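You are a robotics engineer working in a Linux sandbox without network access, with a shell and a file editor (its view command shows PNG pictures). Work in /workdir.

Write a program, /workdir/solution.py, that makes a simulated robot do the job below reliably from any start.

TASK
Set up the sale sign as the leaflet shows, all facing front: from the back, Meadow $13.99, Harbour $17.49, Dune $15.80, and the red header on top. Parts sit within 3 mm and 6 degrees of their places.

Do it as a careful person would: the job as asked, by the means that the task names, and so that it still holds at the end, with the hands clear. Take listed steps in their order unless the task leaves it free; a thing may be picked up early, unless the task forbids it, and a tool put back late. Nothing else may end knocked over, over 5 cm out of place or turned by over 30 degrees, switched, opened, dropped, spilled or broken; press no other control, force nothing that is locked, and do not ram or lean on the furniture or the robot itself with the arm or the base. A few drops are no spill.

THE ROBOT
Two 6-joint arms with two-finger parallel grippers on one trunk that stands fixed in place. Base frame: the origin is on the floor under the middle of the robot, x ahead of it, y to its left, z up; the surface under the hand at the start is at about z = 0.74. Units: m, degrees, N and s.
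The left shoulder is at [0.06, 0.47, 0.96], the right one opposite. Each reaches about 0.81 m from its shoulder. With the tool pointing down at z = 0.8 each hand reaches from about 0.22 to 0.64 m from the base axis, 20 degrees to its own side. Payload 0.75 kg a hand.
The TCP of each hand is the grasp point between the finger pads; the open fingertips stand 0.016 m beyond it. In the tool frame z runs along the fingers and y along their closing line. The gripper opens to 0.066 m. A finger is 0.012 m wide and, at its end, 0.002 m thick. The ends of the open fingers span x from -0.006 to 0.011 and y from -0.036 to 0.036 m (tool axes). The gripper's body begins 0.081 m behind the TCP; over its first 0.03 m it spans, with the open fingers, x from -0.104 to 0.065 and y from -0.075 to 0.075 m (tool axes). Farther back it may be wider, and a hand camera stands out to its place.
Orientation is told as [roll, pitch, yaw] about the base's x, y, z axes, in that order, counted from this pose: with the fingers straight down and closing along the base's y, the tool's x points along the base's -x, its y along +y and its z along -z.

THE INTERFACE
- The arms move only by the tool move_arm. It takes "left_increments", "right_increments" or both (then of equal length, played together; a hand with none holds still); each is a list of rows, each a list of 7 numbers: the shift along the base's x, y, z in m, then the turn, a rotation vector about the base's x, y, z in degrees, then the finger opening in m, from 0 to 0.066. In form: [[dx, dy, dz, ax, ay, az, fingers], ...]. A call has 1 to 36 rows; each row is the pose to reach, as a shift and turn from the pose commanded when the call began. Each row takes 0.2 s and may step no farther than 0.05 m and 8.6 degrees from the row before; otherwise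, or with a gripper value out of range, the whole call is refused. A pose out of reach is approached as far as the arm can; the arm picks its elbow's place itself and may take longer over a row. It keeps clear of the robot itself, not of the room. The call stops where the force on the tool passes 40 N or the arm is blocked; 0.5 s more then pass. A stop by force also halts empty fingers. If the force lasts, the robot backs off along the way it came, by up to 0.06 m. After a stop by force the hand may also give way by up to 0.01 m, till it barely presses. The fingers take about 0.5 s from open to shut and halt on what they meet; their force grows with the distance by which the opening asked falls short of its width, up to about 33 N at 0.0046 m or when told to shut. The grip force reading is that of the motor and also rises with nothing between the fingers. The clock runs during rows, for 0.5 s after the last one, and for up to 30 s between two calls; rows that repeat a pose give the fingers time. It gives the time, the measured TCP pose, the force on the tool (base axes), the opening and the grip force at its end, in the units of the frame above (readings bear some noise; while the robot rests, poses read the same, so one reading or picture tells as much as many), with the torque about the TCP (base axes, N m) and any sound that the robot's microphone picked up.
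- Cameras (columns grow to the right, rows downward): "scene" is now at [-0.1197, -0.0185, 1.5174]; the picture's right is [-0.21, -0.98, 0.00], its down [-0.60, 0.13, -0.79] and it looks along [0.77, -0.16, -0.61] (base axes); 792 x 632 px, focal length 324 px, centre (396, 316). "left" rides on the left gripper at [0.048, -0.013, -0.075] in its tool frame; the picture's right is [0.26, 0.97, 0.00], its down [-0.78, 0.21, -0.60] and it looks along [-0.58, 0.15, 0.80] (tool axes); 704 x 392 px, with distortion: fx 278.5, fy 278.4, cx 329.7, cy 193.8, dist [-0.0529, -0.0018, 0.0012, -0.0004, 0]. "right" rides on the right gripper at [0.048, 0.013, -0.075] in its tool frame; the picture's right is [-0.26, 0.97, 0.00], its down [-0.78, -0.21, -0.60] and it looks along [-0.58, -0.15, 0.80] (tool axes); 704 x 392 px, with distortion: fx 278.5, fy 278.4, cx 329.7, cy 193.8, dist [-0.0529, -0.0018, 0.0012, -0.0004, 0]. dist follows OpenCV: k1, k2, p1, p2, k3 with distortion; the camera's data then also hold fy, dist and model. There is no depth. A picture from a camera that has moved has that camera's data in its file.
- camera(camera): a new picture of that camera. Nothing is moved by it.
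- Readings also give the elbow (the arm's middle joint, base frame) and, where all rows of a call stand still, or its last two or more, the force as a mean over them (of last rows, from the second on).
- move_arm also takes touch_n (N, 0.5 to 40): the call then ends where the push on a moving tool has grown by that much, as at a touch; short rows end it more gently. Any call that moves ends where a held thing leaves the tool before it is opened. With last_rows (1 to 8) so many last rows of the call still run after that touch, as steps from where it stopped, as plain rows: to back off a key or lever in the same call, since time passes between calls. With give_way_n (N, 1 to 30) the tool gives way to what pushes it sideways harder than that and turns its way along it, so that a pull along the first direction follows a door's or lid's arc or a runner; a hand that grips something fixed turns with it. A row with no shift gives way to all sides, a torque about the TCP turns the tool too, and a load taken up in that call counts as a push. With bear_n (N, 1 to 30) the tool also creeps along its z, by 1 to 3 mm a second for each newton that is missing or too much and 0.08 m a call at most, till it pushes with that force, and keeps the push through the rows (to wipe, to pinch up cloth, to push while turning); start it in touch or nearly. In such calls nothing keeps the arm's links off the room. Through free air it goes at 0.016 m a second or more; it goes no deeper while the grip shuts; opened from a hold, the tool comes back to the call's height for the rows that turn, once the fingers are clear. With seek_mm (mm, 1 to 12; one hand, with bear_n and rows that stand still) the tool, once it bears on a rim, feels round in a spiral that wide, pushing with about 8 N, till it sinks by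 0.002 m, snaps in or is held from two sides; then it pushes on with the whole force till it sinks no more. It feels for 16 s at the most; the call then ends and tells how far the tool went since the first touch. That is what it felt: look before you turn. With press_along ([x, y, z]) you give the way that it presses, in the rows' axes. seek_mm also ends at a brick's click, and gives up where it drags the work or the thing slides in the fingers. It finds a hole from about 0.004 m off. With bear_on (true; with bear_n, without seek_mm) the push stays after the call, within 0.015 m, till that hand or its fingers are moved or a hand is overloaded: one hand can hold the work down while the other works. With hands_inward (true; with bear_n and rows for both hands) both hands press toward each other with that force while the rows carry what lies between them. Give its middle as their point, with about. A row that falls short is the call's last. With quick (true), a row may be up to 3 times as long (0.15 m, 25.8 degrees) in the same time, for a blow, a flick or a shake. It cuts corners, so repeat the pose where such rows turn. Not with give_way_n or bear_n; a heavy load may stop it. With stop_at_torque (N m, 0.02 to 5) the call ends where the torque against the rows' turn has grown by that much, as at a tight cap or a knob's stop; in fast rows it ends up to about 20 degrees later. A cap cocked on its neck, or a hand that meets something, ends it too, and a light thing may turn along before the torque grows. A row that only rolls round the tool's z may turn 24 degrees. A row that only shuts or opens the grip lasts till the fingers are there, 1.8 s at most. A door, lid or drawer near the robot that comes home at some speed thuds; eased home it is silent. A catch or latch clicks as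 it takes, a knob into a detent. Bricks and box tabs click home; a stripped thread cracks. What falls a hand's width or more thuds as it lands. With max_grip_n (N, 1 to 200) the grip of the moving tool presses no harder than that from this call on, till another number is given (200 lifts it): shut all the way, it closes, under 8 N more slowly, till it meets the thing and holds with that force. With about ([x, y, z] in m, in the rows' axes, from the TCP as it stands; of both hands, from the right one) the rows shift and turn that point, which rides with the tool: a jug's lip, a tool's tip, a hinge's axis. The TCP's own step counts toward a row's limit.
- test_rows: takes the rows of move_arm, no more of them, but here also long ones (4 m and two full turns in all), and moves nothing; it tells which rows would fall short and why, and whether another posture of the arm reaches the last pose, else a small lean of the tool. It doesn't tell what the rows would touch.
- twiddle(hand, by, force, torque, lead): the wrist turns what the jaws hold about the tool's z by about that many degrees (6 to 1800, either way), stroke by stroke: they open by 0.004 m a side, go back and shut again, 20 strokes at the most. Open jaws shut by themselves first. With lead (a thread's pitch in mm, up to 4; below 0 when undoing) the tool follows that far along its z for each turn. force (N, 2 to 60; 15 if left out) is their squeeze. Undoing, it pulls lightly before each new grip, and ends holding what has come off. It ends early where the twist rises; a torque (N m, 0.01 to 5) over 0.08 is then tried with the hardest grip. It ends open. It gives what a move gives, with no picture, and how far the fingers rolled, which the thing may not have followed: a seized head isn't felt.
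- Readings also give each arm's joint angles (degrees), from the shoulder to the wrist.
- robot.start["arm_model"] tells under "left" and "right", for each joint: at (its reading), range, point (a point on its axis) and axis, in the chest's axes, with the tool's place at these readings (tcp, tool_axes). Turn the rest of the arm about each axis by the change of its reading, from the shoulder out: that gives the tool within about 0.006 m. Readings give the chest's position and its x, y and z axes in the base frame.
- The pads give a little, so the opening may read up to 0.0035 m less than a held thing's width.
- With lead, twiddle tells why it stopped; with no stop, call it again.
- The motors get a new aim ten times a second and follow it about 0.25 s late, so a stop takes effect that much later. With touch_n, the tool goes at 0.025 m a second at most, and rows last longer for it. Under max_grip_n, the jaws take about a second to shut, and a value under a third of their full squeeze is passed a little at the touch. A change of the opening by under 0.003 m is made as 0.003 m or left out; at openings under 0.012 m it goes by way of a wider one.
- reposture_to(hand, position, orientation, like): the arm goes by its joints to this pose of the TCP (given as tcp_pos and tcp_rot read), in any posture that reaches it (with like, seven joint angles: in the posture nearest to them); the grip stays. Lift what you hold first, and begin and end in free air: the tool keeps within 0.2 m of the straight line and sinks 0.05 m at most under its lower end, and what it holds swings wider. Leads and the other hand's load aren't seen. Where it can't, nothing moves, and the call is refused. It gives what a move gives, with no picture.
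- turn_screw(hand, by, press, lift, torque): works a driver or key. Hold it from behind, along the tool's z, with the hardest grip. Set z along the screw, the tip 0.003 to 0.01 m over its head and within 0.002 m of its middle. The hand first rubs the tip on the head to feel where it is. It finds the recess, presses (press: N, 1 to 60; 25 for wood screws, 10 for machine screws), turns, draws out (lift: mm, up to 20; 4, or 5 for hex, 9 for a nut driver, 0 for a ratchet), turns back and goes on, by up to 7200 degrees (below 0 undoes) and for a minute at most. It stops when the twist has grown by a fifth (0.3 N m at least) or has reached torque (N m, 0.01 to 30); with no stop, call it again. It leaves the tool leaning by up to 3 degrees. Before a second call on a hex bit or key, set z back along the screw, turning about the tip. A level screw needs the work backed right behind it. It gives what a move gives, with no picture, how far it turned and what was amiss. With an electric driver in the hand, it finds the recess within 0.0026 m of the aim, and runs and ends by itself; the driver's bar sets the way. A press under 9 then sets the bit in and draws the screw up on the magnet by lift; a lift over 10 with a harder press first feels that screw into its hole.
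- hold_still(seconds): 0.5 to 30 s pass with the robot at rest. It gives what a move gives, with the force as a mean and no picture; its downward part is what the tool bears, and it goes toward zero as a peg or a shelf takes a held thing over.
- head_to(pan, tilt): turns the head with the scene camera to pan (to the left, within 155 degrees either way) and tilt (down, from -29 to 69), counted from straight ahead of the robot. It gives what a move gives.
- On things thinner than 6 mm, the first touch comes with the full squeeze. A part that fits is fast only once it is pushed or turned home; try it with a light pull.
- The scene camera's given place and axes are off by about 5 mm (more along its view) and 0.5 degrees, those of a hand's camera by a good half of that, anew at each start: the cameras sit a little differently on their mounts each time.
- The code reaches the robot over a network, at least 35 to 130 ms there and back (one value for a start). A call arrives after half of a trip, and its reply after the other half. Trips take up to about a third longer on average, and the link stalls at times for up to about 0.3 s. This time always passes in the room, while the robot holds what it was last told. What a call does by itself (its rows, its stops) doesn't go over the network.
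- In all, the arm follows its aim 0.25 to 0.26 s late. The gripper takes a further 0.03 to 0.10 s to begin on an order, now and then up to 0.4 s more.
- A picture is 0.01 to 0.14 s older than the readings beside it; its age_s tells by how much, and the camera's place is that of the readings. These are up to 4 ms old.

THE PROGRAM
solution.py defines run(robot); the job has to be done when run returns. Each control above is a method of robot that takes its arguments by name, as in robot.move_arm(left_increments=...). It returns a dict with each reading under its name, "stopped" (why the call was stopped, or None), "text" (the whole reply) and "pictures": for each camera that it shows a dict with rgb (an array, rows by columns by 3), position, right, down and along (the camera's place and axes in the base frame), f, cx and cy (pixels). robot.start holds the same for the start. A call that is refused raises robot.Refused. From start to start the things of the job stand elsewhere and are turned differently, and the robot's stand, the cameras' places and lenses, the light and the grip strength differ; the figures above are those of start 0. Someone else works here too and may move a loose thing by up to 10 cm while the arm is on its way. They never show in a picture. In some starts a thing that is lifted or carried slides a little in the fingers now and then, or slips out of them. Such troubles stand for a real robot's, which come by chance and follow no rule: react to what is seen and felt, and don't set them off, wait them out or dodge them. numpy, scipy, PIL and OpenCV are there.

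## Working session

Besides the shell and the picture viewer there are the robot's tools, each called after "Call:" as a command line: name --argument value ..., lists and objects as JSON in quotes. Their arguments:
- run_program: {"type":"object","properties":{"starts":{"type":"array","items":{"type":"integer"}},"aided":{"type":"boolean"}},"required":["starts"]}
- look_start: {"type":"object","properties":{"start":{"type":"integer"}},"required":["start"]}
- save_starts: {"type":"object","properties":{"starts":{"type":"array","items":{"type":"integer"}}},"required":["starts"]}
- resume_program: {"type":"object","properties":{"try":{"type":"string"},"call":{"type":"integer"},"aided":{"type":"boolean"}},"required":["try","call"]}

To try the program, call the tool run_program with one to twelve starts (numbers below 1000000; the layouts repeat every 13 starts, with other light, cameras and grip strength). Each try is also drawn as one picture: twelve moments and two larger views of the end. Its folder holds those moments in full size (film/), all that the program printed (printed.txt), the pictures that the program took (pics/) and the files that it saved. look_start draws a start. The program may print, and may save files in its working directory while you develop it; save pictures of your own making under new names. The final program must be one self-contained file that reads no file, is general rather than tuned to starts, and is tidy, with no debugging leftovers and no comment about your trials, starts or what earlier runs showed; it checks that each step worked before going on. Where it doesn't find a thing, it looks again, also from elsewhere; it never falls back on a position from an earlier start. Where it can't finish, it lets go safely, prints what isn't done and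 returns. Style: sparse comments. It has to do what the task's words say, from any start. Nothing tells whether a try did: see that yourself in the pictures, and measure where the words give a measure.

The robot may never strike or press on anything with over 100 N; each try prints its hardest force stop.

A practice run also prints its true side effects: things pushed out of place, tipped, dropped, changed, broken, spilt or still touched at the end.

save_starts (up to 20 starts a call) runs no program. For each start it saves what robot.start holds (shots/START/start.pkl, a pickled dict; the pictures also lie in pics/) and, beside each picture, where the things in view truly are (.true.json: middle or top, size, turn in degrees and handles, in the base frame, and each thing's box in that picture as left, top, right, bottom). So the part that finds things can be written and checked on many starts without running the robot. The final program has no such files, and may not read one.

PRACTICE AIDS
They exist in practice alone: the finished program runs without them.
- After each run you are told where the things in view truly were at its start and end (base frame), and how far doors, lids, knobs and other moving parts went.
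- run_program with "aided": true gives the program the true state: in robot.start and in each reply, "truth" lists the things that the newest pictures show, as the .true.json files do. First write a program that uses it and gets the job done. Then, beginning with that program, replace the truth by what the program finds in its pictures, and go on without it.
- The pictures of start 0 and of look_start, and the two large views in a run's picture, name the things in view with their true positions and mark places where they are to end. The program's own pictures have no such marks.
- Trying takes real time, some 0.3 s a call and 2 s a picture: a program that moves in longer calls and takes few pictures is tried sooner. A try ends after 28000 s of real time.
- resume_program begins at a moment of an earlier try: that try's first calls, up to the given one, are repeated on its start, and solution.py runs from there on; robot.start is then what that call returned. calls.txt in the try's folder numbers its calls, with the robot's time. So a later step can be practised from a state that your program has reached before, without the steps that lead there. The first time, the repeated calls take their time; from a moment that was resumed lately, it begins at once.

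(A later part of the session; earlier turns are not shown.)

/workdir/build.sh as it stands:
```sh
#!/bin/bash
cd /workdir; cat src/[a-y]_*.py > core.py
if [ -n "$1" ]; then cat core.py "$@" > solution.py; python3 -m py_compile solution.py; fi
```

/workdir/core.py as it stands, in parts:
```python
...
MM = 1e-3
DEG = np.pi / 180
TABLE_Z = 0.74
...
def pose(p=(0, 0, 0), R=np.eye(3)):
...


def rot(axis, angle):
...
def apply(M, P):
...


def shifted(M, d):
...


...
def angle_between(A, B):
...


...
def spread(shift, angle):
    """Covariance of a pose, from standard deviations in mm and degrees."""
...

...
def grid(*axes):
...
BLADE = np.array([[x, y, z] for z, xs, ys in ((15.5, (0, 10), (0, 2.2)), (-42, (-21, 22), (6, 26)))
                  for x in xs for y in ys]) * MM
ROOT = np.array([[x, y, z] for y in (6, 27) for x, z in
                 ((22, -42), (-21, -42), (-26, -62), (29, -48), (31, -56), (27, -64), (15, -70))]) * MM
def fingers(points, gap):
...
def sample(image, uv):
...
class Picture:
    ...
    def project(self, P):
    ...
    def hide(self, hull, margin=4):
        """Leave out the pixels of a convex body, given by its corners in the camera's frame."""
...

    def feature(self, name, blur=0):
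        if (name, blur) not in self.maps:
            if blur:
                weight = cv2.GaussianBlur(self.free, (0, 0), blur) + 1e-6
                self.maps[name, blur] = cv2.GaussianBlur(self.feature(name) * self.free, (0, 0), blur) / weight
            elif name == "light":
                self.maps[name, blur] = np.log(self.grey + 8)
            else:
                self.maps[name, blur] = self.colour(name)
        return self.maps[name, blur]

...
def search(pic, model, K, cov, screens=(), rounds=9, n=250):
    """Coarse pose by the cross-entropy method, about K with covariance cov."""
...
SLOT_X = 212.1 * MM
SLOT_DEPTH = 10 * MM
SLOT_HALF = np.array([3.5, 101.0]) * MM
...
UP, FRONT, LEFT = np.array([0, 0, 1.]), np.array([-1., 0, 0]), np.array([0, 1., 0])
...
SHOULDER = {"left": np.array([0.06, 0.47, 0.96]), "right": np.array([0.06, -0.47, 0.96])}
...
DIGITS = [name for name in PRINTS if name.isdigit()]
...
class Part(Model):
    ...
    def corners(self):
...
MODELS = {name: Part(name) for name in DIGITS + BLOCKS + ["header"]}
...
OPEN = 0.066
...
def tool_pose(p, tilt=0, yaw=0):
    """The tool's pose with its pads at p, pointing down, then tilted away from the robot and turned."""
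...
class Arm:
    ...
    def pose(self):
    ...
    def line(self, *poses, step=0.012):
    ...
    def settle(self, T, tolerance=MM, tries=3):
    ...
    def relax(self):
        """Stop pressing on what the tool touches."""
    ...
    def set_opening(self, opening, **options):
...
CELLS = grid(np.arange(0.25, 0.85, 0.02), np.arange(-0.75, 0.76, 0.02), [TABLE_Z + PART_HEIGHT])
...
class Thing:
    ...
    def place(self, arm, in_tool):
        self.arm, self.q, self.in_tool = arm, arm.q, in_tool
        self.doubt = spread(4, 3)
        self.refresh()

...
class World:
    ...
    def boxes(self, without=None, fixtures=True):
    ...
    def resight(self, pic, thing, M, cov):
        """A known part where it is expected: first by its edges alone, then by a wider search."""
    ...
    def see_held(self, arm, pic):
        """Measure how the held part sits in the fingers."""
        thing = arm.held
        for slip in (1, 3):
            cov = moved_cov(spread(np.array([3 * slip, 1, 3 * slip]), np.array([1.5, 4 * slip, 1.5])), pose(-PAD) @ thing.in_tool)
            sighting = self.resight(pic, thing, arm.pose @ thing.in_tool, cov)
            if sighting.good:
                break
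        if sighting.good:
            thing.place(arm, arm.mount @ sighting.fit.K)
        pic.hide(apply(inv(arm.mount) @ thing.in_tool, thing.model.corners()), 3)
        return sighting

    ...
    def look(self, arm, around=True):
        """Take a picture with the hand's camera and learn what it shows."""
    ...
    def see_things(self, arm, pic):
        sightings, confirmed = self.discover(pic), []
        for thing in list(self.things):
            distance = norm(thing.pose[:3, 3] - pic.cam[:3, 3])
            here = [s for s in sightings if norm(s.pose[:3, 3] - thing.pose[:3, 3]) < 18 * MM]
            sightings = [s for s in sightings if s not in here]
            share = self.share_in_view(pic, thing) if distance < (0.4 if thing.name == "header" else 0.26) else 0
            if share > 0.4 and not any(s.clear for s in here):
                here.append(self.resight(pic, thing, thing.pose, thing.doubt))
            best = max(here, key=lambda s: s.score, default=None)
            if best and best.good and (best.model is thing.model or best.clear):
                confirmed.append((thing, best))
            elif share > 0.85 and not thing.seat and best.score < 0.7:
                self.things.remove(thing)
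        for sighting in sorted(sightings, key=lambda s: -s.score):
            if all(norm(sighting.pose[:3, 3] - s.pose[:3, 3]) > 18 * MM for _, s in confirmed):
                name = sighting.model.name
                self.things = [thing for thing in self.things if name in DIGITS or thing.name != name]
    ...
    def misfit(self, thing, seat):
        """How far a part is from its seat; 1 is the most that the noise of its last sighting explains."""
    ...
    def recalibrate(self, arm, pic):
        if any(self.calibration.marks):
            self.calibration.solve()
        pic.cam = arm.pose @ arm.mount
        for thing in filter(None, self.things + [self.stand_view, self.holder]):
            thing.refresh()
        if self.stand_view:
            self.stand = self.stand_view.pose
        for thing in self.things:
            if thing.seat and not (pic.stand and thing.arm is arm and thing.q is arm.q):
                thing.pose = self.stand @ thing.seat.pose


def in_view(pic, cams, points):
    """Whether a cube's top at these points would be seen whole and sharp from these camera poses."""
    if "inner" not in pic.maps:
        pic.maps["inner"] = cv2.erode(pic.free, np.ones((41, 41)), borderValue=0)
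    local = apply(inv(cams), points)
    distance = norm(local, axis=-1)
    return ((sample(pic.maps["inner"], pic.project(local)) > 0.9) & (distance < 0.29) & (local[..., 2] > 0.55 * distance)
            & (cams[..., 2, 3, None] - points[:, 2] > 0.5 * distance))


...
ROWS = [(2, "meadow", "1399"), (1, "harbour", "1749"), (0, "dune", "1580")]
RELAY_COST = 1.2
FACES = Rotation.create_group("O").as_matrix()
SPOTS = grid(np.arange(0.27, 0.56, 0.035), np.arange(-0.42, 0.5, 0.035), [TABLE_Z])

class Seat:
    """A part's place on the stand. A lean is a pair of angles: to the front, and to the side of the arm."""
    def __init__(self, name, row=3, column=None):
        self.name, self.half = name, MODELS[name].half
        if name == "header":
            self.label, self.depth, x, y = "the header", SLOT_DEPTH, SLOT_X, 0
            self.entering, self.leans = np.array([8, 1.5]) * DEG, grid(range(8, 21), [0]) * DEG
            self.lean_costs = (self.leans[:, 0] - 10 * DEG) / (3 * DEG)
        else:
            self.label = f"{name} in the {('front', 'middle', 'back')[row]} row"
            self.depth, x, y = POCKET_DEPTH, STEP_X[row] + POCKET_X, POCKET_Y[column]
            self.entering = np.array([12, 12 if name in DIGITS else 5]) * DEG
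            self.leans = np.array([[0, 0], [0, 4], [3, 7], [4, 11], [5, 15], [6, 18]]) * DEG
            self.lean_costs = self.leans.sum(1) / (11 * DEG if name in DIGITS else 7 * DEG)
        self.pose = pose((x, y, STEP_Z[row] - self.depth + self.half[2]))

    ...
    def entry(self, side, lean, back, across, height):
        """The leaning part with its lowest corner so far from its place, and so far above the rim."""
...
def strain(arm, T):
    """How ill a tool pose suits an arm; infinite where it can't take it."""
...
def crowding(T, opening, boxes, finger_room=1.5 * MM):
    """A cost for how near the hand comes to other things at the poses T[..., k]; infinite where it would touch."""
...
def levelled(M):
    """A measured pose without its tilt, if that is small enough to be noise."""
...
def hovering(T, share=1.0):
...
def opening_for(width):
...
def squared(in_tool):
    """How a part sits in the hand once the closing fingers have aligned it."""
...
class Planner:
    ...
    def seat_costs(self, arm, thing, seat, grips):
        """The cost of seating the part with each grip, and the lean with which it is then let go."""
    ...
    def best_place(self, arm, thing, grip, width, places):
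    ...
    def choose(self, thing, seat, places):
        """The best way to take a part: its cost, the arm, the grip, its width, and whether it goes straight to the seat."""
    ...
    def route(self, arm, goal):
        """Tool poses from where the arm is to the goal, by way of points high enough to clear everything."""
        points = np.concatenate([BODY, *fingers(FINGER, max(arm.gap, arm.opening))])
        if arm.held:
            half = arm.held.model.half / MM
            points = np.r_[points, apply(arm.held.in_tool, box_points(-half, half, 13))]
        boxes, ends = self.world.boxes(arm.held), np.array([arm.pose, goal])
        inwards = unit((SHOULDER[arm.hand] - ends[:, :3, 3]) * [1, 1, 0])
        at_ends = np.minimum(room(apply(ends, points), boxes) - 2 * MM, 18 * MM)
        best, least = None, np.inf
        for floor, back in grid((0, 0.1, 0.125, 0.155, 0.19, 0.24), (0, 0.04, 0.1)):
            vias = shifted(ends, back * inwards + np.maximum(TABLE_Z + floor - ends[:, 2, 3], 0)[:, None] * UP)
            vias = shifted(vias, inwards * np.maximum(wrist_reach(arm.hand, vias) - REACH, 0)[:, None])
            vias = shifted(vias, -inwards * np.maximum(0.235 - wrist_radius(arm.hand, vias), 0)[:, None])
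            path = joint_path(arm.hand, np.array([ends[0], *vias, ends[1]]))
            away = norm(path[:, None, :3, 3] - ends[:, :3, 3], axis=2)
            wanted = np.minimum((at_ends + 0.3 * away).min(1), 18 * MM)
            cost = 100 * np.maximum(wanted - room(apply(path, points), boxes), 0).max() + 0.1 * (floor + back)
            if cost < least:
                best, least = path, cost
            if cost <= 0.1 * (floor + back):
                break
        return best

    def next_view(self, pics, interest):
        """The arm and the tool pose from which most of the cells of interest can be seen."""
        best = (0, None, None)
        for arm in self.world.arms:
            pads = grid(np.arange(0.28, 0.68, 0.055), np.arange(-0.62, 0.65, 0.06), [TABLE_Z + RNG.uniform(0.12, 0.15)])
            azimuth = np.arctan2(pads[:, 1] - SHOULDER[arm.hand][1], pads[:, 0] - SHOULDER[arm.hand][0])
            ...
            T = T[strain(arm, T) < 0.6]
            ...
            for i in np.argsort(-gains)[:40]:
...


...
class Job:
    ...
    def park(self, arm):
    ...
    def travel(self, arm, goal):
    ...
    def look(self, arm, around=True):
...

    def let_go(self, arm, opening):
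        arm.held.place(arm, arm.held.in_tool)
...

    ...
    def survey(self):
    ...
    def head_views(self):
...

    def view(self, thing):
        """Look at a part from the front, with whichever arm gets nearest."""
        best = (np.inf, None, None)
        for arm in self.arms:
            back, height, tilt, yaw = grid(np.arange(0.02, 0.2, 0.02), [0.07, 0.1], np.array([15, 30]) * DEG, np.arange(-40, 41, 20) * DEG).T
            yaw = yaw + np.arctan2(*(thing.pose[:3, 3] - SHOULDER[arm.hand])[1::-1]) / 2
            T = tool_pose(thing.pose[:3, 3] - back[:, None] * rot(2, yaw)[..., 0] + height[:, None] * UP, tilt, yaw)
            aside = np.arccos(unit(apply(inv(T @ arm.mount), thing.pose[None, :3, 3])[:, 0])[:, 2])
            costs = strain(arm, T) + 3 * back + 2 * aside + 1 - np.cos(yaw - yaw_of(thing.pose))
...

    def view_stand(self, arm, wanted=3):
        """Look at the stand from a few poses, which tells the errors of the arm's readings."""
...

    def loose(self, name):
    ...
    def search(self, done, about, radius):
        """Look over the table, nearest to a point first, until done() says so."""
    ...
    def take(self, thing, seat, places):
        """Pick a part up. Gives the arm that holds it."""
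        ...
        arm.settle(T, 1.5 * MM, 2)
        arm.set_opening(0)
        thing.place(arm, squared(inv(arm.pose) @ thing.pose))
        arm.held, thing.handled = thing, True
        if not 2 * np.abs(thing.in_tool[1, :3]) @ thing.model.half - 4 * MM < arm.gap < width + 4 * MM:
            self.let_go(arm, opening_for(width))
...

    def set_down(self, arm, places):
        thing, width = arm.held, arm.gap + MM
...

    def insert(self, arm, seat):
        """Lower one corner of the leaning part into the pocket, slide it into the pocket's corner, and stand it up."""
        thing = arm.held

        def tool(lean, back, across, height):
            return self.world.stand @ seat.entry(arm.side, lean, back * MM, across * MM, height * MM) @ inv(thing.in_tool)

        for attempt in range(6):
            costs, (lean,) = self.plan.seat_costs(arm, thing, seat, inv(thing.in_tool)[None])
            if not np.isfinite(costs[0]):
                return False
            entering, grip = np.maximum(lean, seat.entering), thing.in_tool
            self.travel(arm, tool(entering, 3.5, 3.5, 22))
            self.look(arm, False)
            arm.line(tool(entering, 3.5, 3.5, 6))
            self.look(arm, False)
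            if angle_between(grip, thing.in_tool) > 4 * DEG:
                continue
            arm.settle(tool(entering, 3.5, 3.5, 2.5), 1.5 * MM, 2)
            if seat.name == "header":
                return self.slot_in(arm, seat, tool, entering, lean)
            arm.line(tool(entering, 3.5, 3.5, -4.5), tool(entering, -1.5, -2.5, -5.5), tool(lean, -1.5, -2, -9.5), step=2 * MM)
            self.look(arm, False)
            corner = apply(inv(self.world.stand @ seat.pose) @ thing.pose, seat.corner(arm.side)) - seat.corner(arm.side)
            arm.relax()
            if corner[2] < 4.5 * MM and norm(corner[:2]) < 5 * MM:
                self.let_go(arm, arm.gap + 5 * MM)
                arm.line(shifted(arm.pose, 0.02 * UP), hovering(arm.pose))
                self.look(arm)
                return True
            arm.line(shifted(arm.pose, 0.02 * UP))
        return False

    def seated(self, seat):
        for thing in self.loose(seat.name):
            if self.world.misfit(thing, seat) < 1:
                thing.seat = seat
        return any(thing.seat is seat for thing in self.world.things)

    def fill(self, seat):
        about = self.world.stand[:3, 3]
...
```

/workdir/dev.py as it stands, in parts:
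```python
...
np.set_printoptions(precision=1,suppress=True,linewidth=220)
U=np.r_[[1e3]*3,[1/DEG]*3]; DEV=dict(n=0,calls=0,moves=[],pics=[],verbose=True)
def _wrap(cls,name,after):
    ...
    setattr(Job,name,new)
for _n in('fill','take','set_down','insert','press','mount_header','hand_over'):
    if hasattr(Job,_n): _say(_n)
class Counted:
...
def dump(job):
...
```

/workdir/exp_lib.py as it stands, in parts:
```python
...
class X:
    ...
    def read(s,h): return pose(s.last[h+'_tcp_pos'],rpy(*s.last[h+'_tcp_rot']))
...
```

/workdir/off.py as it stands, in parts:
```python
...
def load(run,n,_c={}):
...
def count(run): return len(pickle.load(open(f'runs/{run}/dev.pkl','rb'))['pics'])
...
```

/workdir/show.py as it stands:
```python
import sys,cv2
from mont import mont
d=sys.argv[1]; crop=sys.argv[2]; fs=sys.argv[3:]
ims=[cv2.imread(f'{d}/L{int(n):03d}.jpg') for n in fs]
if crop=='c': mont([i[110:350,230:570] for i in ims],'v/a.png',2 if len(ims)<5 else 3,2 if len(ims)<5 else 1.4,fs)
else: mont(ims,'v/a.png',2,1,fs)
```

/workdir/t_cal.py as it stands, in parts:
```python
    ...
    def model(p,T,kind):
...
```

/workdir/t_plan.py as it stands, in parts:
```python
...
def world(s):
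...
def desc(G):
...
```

```bash
cd /workdir; grep -n -A32 '===== meadow' runs/012_start0/printed.txt | cut -c1-170; python3 show.py runs/012_start0 f 16 17 19 22 23 24 25 15
```

```text
24:===== meadow in the back row c34
25-  -- take c34
26-    mv r n13 to [ 568 -320  827] err [-1.   0.5 -0.4] 0.4deg q [ 21  29  13 -42  18  64]
27-L9 c36 r [hea mea har]
28-    mv r n3 to [ 581 -321  796] err [-1.   0.2  0.3] 0.2deg q [ 20  35  10 -50  16  71]
29-    mv r n3 to [ 593 -322  771] err [-0.3  0.9 -0.1] 0.3deg q [ 20  40   7 -54  14  75]
30-    mv r n4 to [ 594 -320  811] err [-1.8 -1.7 -3.5] 0.5deg q [ 20  35   7 -42  18  62]
31-L10 c41 r Hmea 0.84/0.97 G[-6.4  0.1  3.4] y0.5 r0.3 t35.5 gap54.7 [har]
32-  -- insert c41
33-    mv r n17 to [617 -33 844] err [-1.8 -0.8 -1.3] 0.4deg q [ 45  61 -46 -40  39  76]
34-L11 c43 r S0.89/422 Hmea 0.76/0.96 G[-6.2  0.2  3.4] y0.2 r0.1 t36.0 gap54.7 [] off[  0.2  -1.9  36.5  10.7 -11.6  -1.4]
35-    mv r n2 to [617 -32 828] err [-0.1 -0.9 -1. ] 0.2deg q [ 45  62 -45 -42  37  78]
36-L12 c45 r S0.84/333 Hmea 0.71/0.99 G[-6.2 -0.1  3.3] y0.8 r0.4 t36.0 gap54.7 [] off[  0.   -0.9  20.1  10.8 -11.6  -1.7]
37-    mv r n1 to [617 -33 824] err [-1.8  0.7 -5.2] 0.4deg q [ 45  63 -44 -42  35  79]
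38-    mv r n1 to [617 -33 824] err [0.1 0.8 2.5] 0.2deg q [ 45  62 -45 -42  37  78]
39-    mv r n12 to [616 -38 812] err [1.2 2.2 5.3] 0.8deg q [ 43  64 -50 -27  40  64]
40-L13 c49 r Hmea 0.67/0.98 G[-6.  -0.2  3.3] y1.4 r0.6 t35.7 gap54.7 [] off[-1.5 -3.1 10.2 11.4 -4.6 -0.7]
41-    mv r n6 to [589 -43 871] err [ 0.7 -0.4 -0.4] 0.2deg q [ 44  51 -36 -28  39  67]
42-L14 c53 r S0.94/575 [mea] off[ 0.  -0.7 -0.5  0.  -1.5  0.7]
43-True
44-head [ 669.1 -390.4  781.3] -4.605326361520713
45-    mv r n15 to [ 571 -397  865] err [ 0.7  1.5 -0.9] 0.2deg q [ 8 29 -2  0 46  8]
46-L15 c55 r [hea har]
47-True [ 669.2 -390.6  783.3] -5.03458132035675
48-  -- take c55
49-    mv r n20 to [ 655 -502  875] err [-0.1 -0.4 -0.3] 0.1deg q [-13  59 -56  32  86 -96]
50-L16 c57 r [hea har]
51-    mv r n4 to [ 663 -493  839] err [0.5 0.3 1.4] 0.1deg q [-12  63 -58  32  83 -97]
52-    mv r n3 to [ 665 -483  812] err [ 0.8 -0.3  1. ] 0.4deg q [-11  65 -56  32  80 -98]
53-    mv r n4 to [ 665 -484  852] err [ 1.2 -0.7  2.7] 0.2deg q [-11  63 -61  32  85 -95]
54-L17 c62 r Hhea 0.92/0.95 G[  0.3 -89.6  19.7] y89.5 r0.1 t26.9 gap4.8 [har]
55-  -- insert c62
56-    mv r n22 to [ 665 -204  887] err [-1.  -1.4 -0.3] 0.3deg q [ 17  60 -59  26  69 -78]
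```

View /workdir/v/a.png

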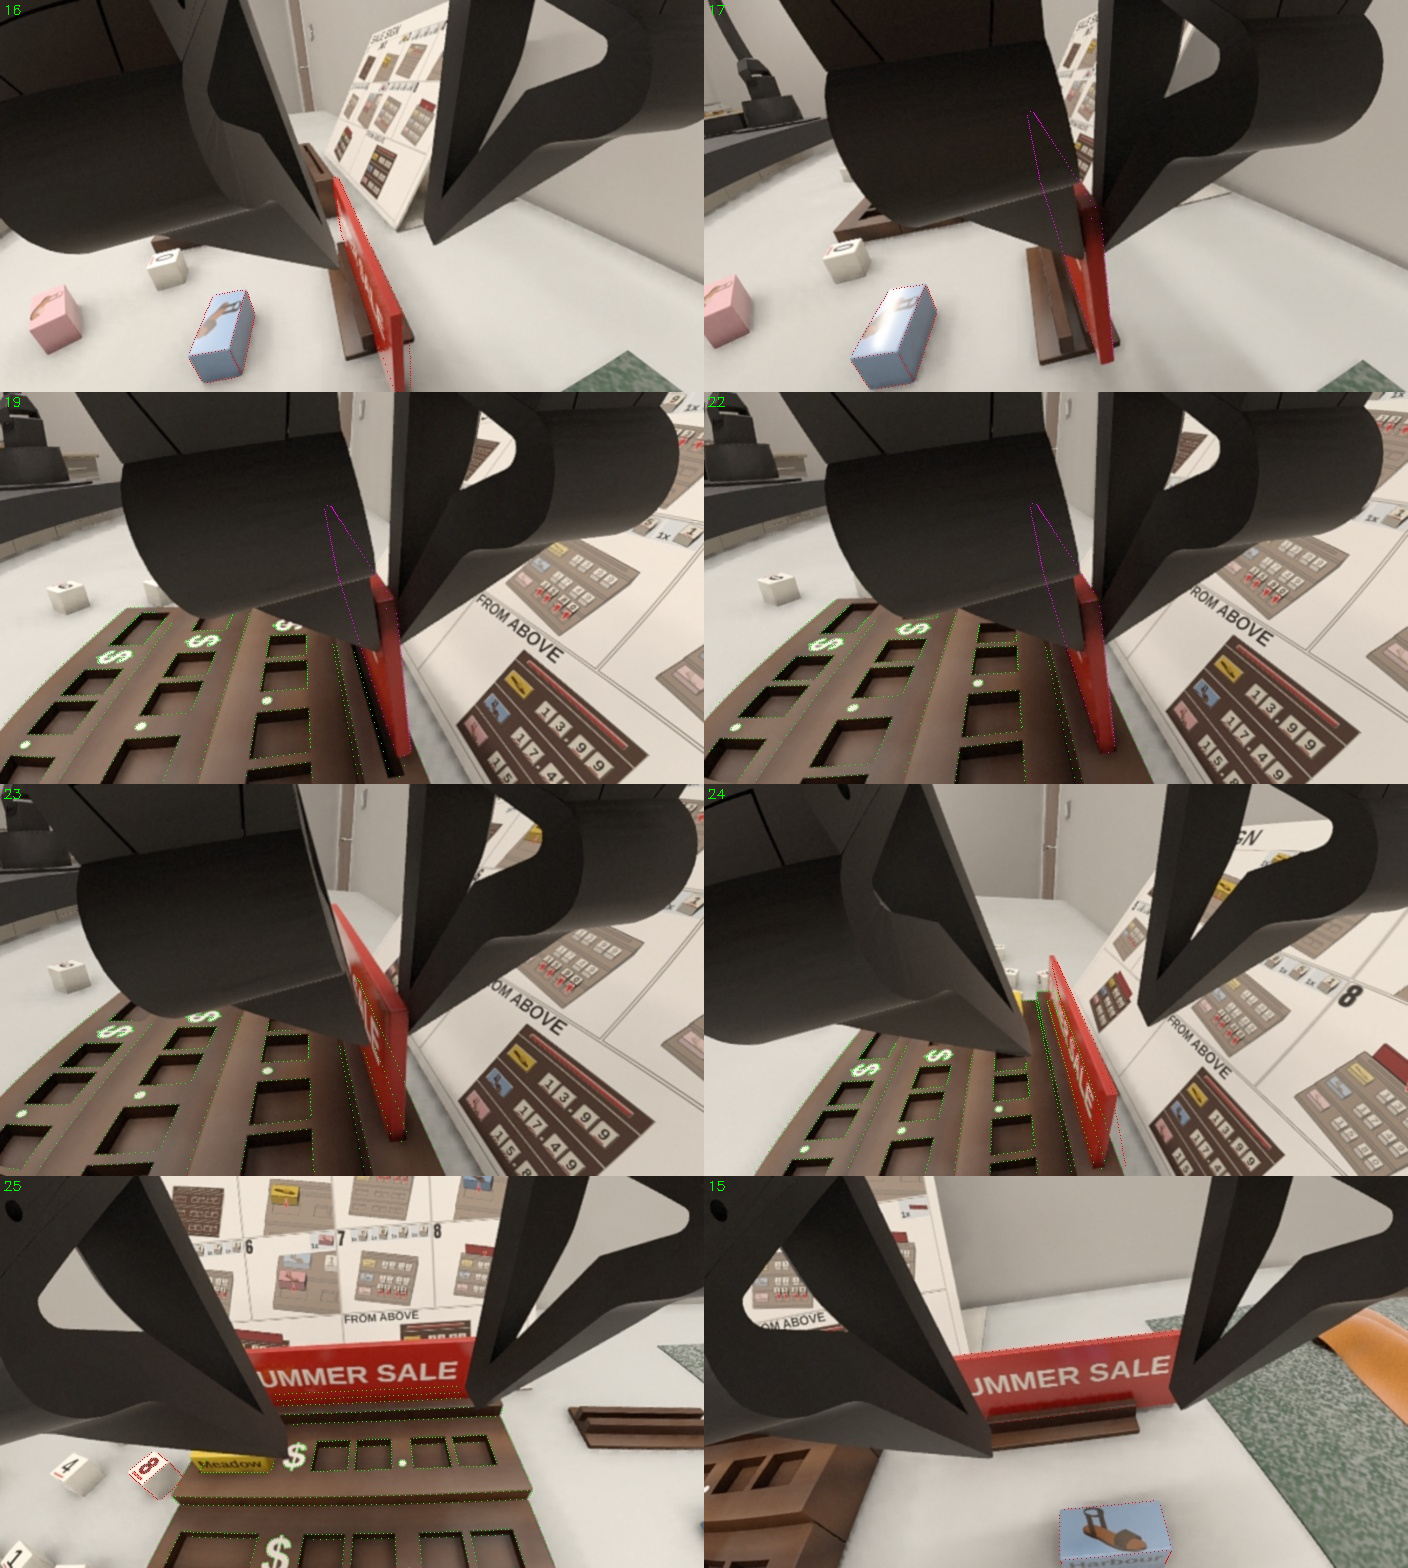

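```bash
cd /workdir; cat > ed.py <<'E'
def sub(f,a,b,n=1):
    s=open(f).read(); assert a in s,(f,a[:60]); open(f,'w').write(s.replace(a,b,n))
def between(f,a,b,new):
    s=open(f).read(); i=s.index(a); j=s.index(b,i) if b else len(s); open(f,'w').write(s[:i]+new+s[j:])
A,B,C,D,E,F,W,P,J=['src/'+n+'.py' for n in 'a_base b_vision c_kin d_prints e_parts f_arm g_world h_plan i_job'.split()]
E
python3 - <<'E'
from ed import *
sub(B,"SLOT_DEPTH = 10 * MM","SLOT_DEPTH = 13.6 * MM")
sub(W,"        self.doubt = spread(4, 3)\n","        self.doubt, self.sighted, self.or_at = spread(4, 3), False, None\n")
sub(W,'''                here.append(self.resight(pic, thing, thing.pose, thing.doubt))
''','''                here += [self.resight(pic, thing, M, thing.doubt) for M in (thing.pose, thing.or_at) if M is not None]
''')
sub(W,'''            thing.place(arm, arm.mount @ sighting.fit.K)
            on_table''','''            thing.place(arm, arm.mount @ sighting.fit.K)
            thing.sighted = True
            on_table''')
sub(W,'''        for thing in self.things:
            if thing.seat and not (pic.stand and thing.arm is arm and thing.q is arm.q):
                thing.pose = self.stand @ thing.seat.pose
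''','''        for thing in self.things:
            if thing.seat and not (pic.stand and thing.arm is arm and thing.q is arm.q):
                thing.pose = self.stand @ thing.seat.pose
''')
sub(P,"        boxes, ends = self.world.boxes(arm.held), np.array([arm.pose, goal])","        boxes, ends = self.world.boxes(arm.held) + [UNSEEN_PARTS], np.array([arm.pose, goal])")
sub(P,"RELAY_COST = 1.2\n","RELAY_COST = 1.2\nUNSEEN_PARTS = pose((0.5, 0, TABLE_Z)), np.array([1, 1, 0.026])\n")
sub(P,'''    def next_view(''','''    def view_of(self, pics, thing):
        """The arm and the tool pose from which a part is seen best from the front."""
        best, p = (np.inf, None, None), thing.pose[:3, 3]
        outline = apply(thing.pose, thing.model.corners() * np.array([1, 0.7, 0.4])[:, None, None]).reshape(-1, 3)
        for arm in self.world.arms:
            back, height, tilt, yaw = grid(np.arange(0, 0.21, 0.025), [0.06, 0.09, 0.12], np.arange(6, 55, 12) * DEG, np.arange(-30, 31, 15) * DEG).T
            yaw = yaw + np.arctan2(*(p - SHOULDER[arm.hand])[1::-1]) / 2
            T = tool_pose(p - back[:, None] * rot(2, yaw)[..., 0] + height[:, None] * UP, tilt, yaw)
            local = apply(inv(T @ arm.mount), outline)
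            share = sample(pics[arm].inner(), pics[arm].project(local)).mean(1)
            costs = strain(arm, T) + 6 * norm(local.mean(1), axis=1) + 5 * (1 - share) + 1 - np.cos(yaw)
            for i in np.argsort(costs)[:20]:
                cost = costs[i] + crowding(T[i, None], OPEN, self.world.boxes(), 0.02)
                best = min(best, (cost, arm, T[i]), key=lambda view: view[0])
        return best[1:]

    def next_view(''')
sub(W,'''    if "inner" not in pic.maps:
        pic.maps["inner"] = cv2.erode(pic.free, np.ones((41, 41)), borderValue=0)
''','')
sub(W,'pic.maps["inner"]','pic.inner()')
sub(B,'''    def feature(self''','''    def inner(self):
        if "inner" not in self.maps:
            self.maps["inner"] = cv2.erode(self.free, np.ones((41, 41)), borderValue=0)
        return self.maps["inner"]

    def feature(self''')
between(J,'    def view(self, thing):','    def view_stand(','''    def view(self, thing):
        arm, T = self.plan.view_of(self.open_views, thing)
        if arm:
            arm.opening = OPEN
            self.travel(arm, T)
        return bool(arm) and thing in self.look(arm).things

''')
between(J,'    def set_down(','    def insert(','''    def set_down(self, arm, places, seat):
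        thing, width = arm.held, arm.gap + MM
        for _ in range(4):
            cost, place = self.plan.best_place(arm, thing, inv(thing.in_tool), width, places)
            if place is None:
                place = levelled(shifted(thing.pose, -0.04 * UP))
            self.travel(arm, shifted(place @ inv(thing.in_tool), 0.04 * UP))
            known = len(self.world.things)
            self.look(arm)
            T = place @ inv(thing.in_tool)
            if len(self.world.things) == known and np.isfinite(strain(arm, T)):
                break
            places = self.plan.places(thing, seat)
        arm.line(shifted(T, 6 * MM * UP), shifted(T, -2 * MM * UP))
        arm.relax()
        self.let_go(arm, opening_for(width))
        arm.line(arm.pose @ pose((0, 0, -0.025)), hovering(arm.pose))
        self.look(arm)

''')
between(J,'    def insert(',None,'''    def insert(self, arm, seat):
        """Lower one corner of the leaning part into its seat, slide it into the seat's corner, and let it stand up."""
        thing = arm.held

        def tool(lean, back, across, height):
            return self.world.stand @ seat.entry(arm.side, lean, back * MM, across * MM, height * MM) @ inv(thing.in_tool)

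        for _ in range(6):
            costs, (lean,) = self.plan.seat_costs(arm, thing, seat, inv(thing.in_tool)[None])
            if not np.isfinite(costs[0]):
                return False
            entering, grip = np.maximum(lean, seat.entering), thing.in_tool
            self.travel(arm, tool(entering, 3.5, 3.5, 22))
            self.look(arm, False)
            arm.line(tool(entering, 3.5, 3.5, 6))
            self.look(arm, False)
            if angle_between(grip, thing.in_tool) > 4 * DEG:
                continue
            arm.settle(tool(entering, 3.5, 3.5, 2.5), 1.5 * MM, 2)
            if seat.name == "header":
                arm.line(tool(entering, 3.5, 3.5, -1.5), tool(entering, -2, 3.5, -2), tool(entering, -2, -4, -2), tool(lean, -1.5, -3, -4), step=2 * MM)
            else:
                arm.line(tool(entering, 3.5, 3.5, -4.5), tool(entering, -1.5, -2.5, -5.5), tool(lean, -1.5, -2, -9.5), step=2 * MM)
            self.look(arm, False)
            corner = apply(inv(self.world.stand @ seat.pose) @ thing.pose, seat.corner(arm.side)) - seat.corner(arm.side)
            arm.relax()
            if corner[2] < seat.depth + (1.5 if seat.name == "header" else -3.8) * MM and norm(corner[:2]) < 5 * MM and self.drop_in(arm, seat):
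                return True
            arm.line(shifted(arm.pose, 0.02 * UP))
        return False

    def drop_in(self, arm, seat):
        """Open the fingers a little. A header that the slot hasn't caught is taken again before it can fall."""
        thing, width = arm.held, arm.gap + MM
        self.let_go(arm, width + (6 if seat.name == "header" else 4) * MM)
        thing.or_at = self.world.stand @ seat.pose
        if seat.name == "header":
            self.look(arm)
            if not thing.sighted or (inv(self.world.stand @ seat.pose) @ thing.pose)[2, 3] > seat.depth - 4.5 * MM:
                self.grip(arm, thing)
                return False
            arm.set_opening(0.04)
        arm.line(shifted(arm.pose, 0.02 * UP), hovering(arm.pose))
        if seat.name == "header":
            thing.sighted, thing.or_at = False, self.world.stand @ seat.pose
        else:
            self.look(arm)
        if not (thing.sighted and self.seated(seat)):
            self.view(thing)
        return True

    def seated(self, seat):
        for thing in self.loose(seat.name):
            if thing.sighted and self.world.misfit(thing, seat) < 1:
                thing.seat = seat
        return any(thing.seat is seat for thing in self.world.things)

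    def find(self, name, about):
        if name != "header":
            return self.search(lambda: self.loose(name), about, 0.1)
        for _ in range(3):
            if self.loose(name) and (self.loose(name)[0].sighted or self.view(self.loose(name)[0])):
                return True
            any(map(self.world.find_header, self.head_views()))
        return False

    def fill(self, seat):
        about = self.world.stand[:3, 3]
        for _ in range(8):
            if self.seated(seat) or not self.find(seat.name, about) or self.seated(seat):
                break
            places = self.plan.places(self.loose(seat.name)[0], seat)
            thing = min(self.loose(seat.name), key=lambda t: self.plan.choose(t, seat, places)[0] - 9 * (self.world.misfit(t, seat) < 8))
            try:
                arm, direct = self.take(thing, seat, places)
                if not (direct and self.insert(arm, seat)):
                    self.set_down(arm, places, seat)
            except Lost:
                about = thing.pose[:3, 3]
                self.world.things = [other for other in self.world.things if other is not thing]
                self.world.seen &= norm(CELLS[:, :2] - about[:2], axis=1) > 0.25
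        return self.seated(seat)

    def all_found(self):
        names = [thing.name for thing in self.world.things]
        wanted = [seat.name for seat in self.seats if seat.name != "header"]
        return all(names.count(name) >= wanted.count(name) for name in wanted)

    def work(self):
        if not self.survey():
            return
        self.search(self.all_found, self.world.stand[:3, 3], 0.3)
        side = np.sign(self.world.stand[1, 3])
        for seat in sorted(self.seats, key=lambda s: (s.row == 3, -s.row, s.name in DIGITS, side * s.pose[1, 3])):
            self.fill(seat)


def run(robot):
    job = Job(robot)
    job.work()
    for arm in job.arms:
        job.park(arm)
    missing = [seat.label for seat in job.seats if not job.seated(seat)]
    print("Not done: " + ", ".join(missing) if missing else "The sign is set up.")
''')
sub(J,'''        arm.set_opening(0)
        thing.place(arm, squared(inv(arm.pose) @ thing.pose))
        arm.held, thing.handled = thing, True
''','''        self.grip(arm, thing)
''')
sub(J,'''    def let_go(''','''    def grip(self, arm, thing):
        arm.set_opening(0)
        thing.place(arm, squared(inv(arm.pose) @ thing.pose))
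        arm.held, thing.handled = thing, True

    def let_go(''')
sub(P,"        self.name, self.half = name, MODELS[name].half","        self.name, self.row, self.half = name, row, MODELS[name].half")
s=open('dev.py').read()
s=s.replace("'press','mount_header','hand_over'","'press','view','drop_in'").replace("verbose=True","verbose=False")
open('dev.py','w').write(s)
open('full.py','w').write('''_run=run
def run(robot):
    old=Job.__init__
    def init(self,r): old(self,r); DEV['job']=self
    Job.__init__=init; t0=_time.process_time()
    try: _run(Counted(robot))
    finally: dump(DEV['job']); print('cpu %.0f'%(_time.process_time()-t0))
''')
E
./build.sh dev.py full.py; sed -n '/def view_of/,/return best/p' core.py | head -3; python3 - <<'E'
import sys; sys.path.insert(0,'/workdir')
from t_plan import *
w,arms=world(0); P=Planner(w); st=pickle.load(open('shots/0/start.pkl','rb')); pics={}
for a in arms:
    pic=Picture(st['pictures'][a.hand])
    for hull in fingers(BLADE,OPEN)+fingers(ROOT,OPEN): pic.hide(apply(inv(a.mount),hull))
    pics[a]=pic
h=[t for t in w.things if t.name=='header'][0]
for M in (h.pose,w.stand@Seat('header').pose):
    h.pose=M; a,T=P.view_of(pics,h); print(a.hand,T[:3,3],desc(T),pics[a].project(apply(inv(T@a.mount)@M,h.model.corners()[:4])).round().tolist())
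E
```

```text
    def view_of(self, pics, thing):
        """The arm and the tool pose from which a part is seen best from the front."""
        best, p = (np.inf, None, None), thing.pose[:3, 3]
right [ 0.65 -0.39  0.88] y4 t18 d-857 a-387 m86 [[182.0, 62.0], [151.0, 128.0], [466.0, 25.0], [515.0, 82.0]]
right [ 0.56 -0.23  0.89] y45 t6 d-865 a-233 m45 [[280.0, 201.0], [270.0, 271.0], [442.0, 261.0], [464.0, 322.0]]
```

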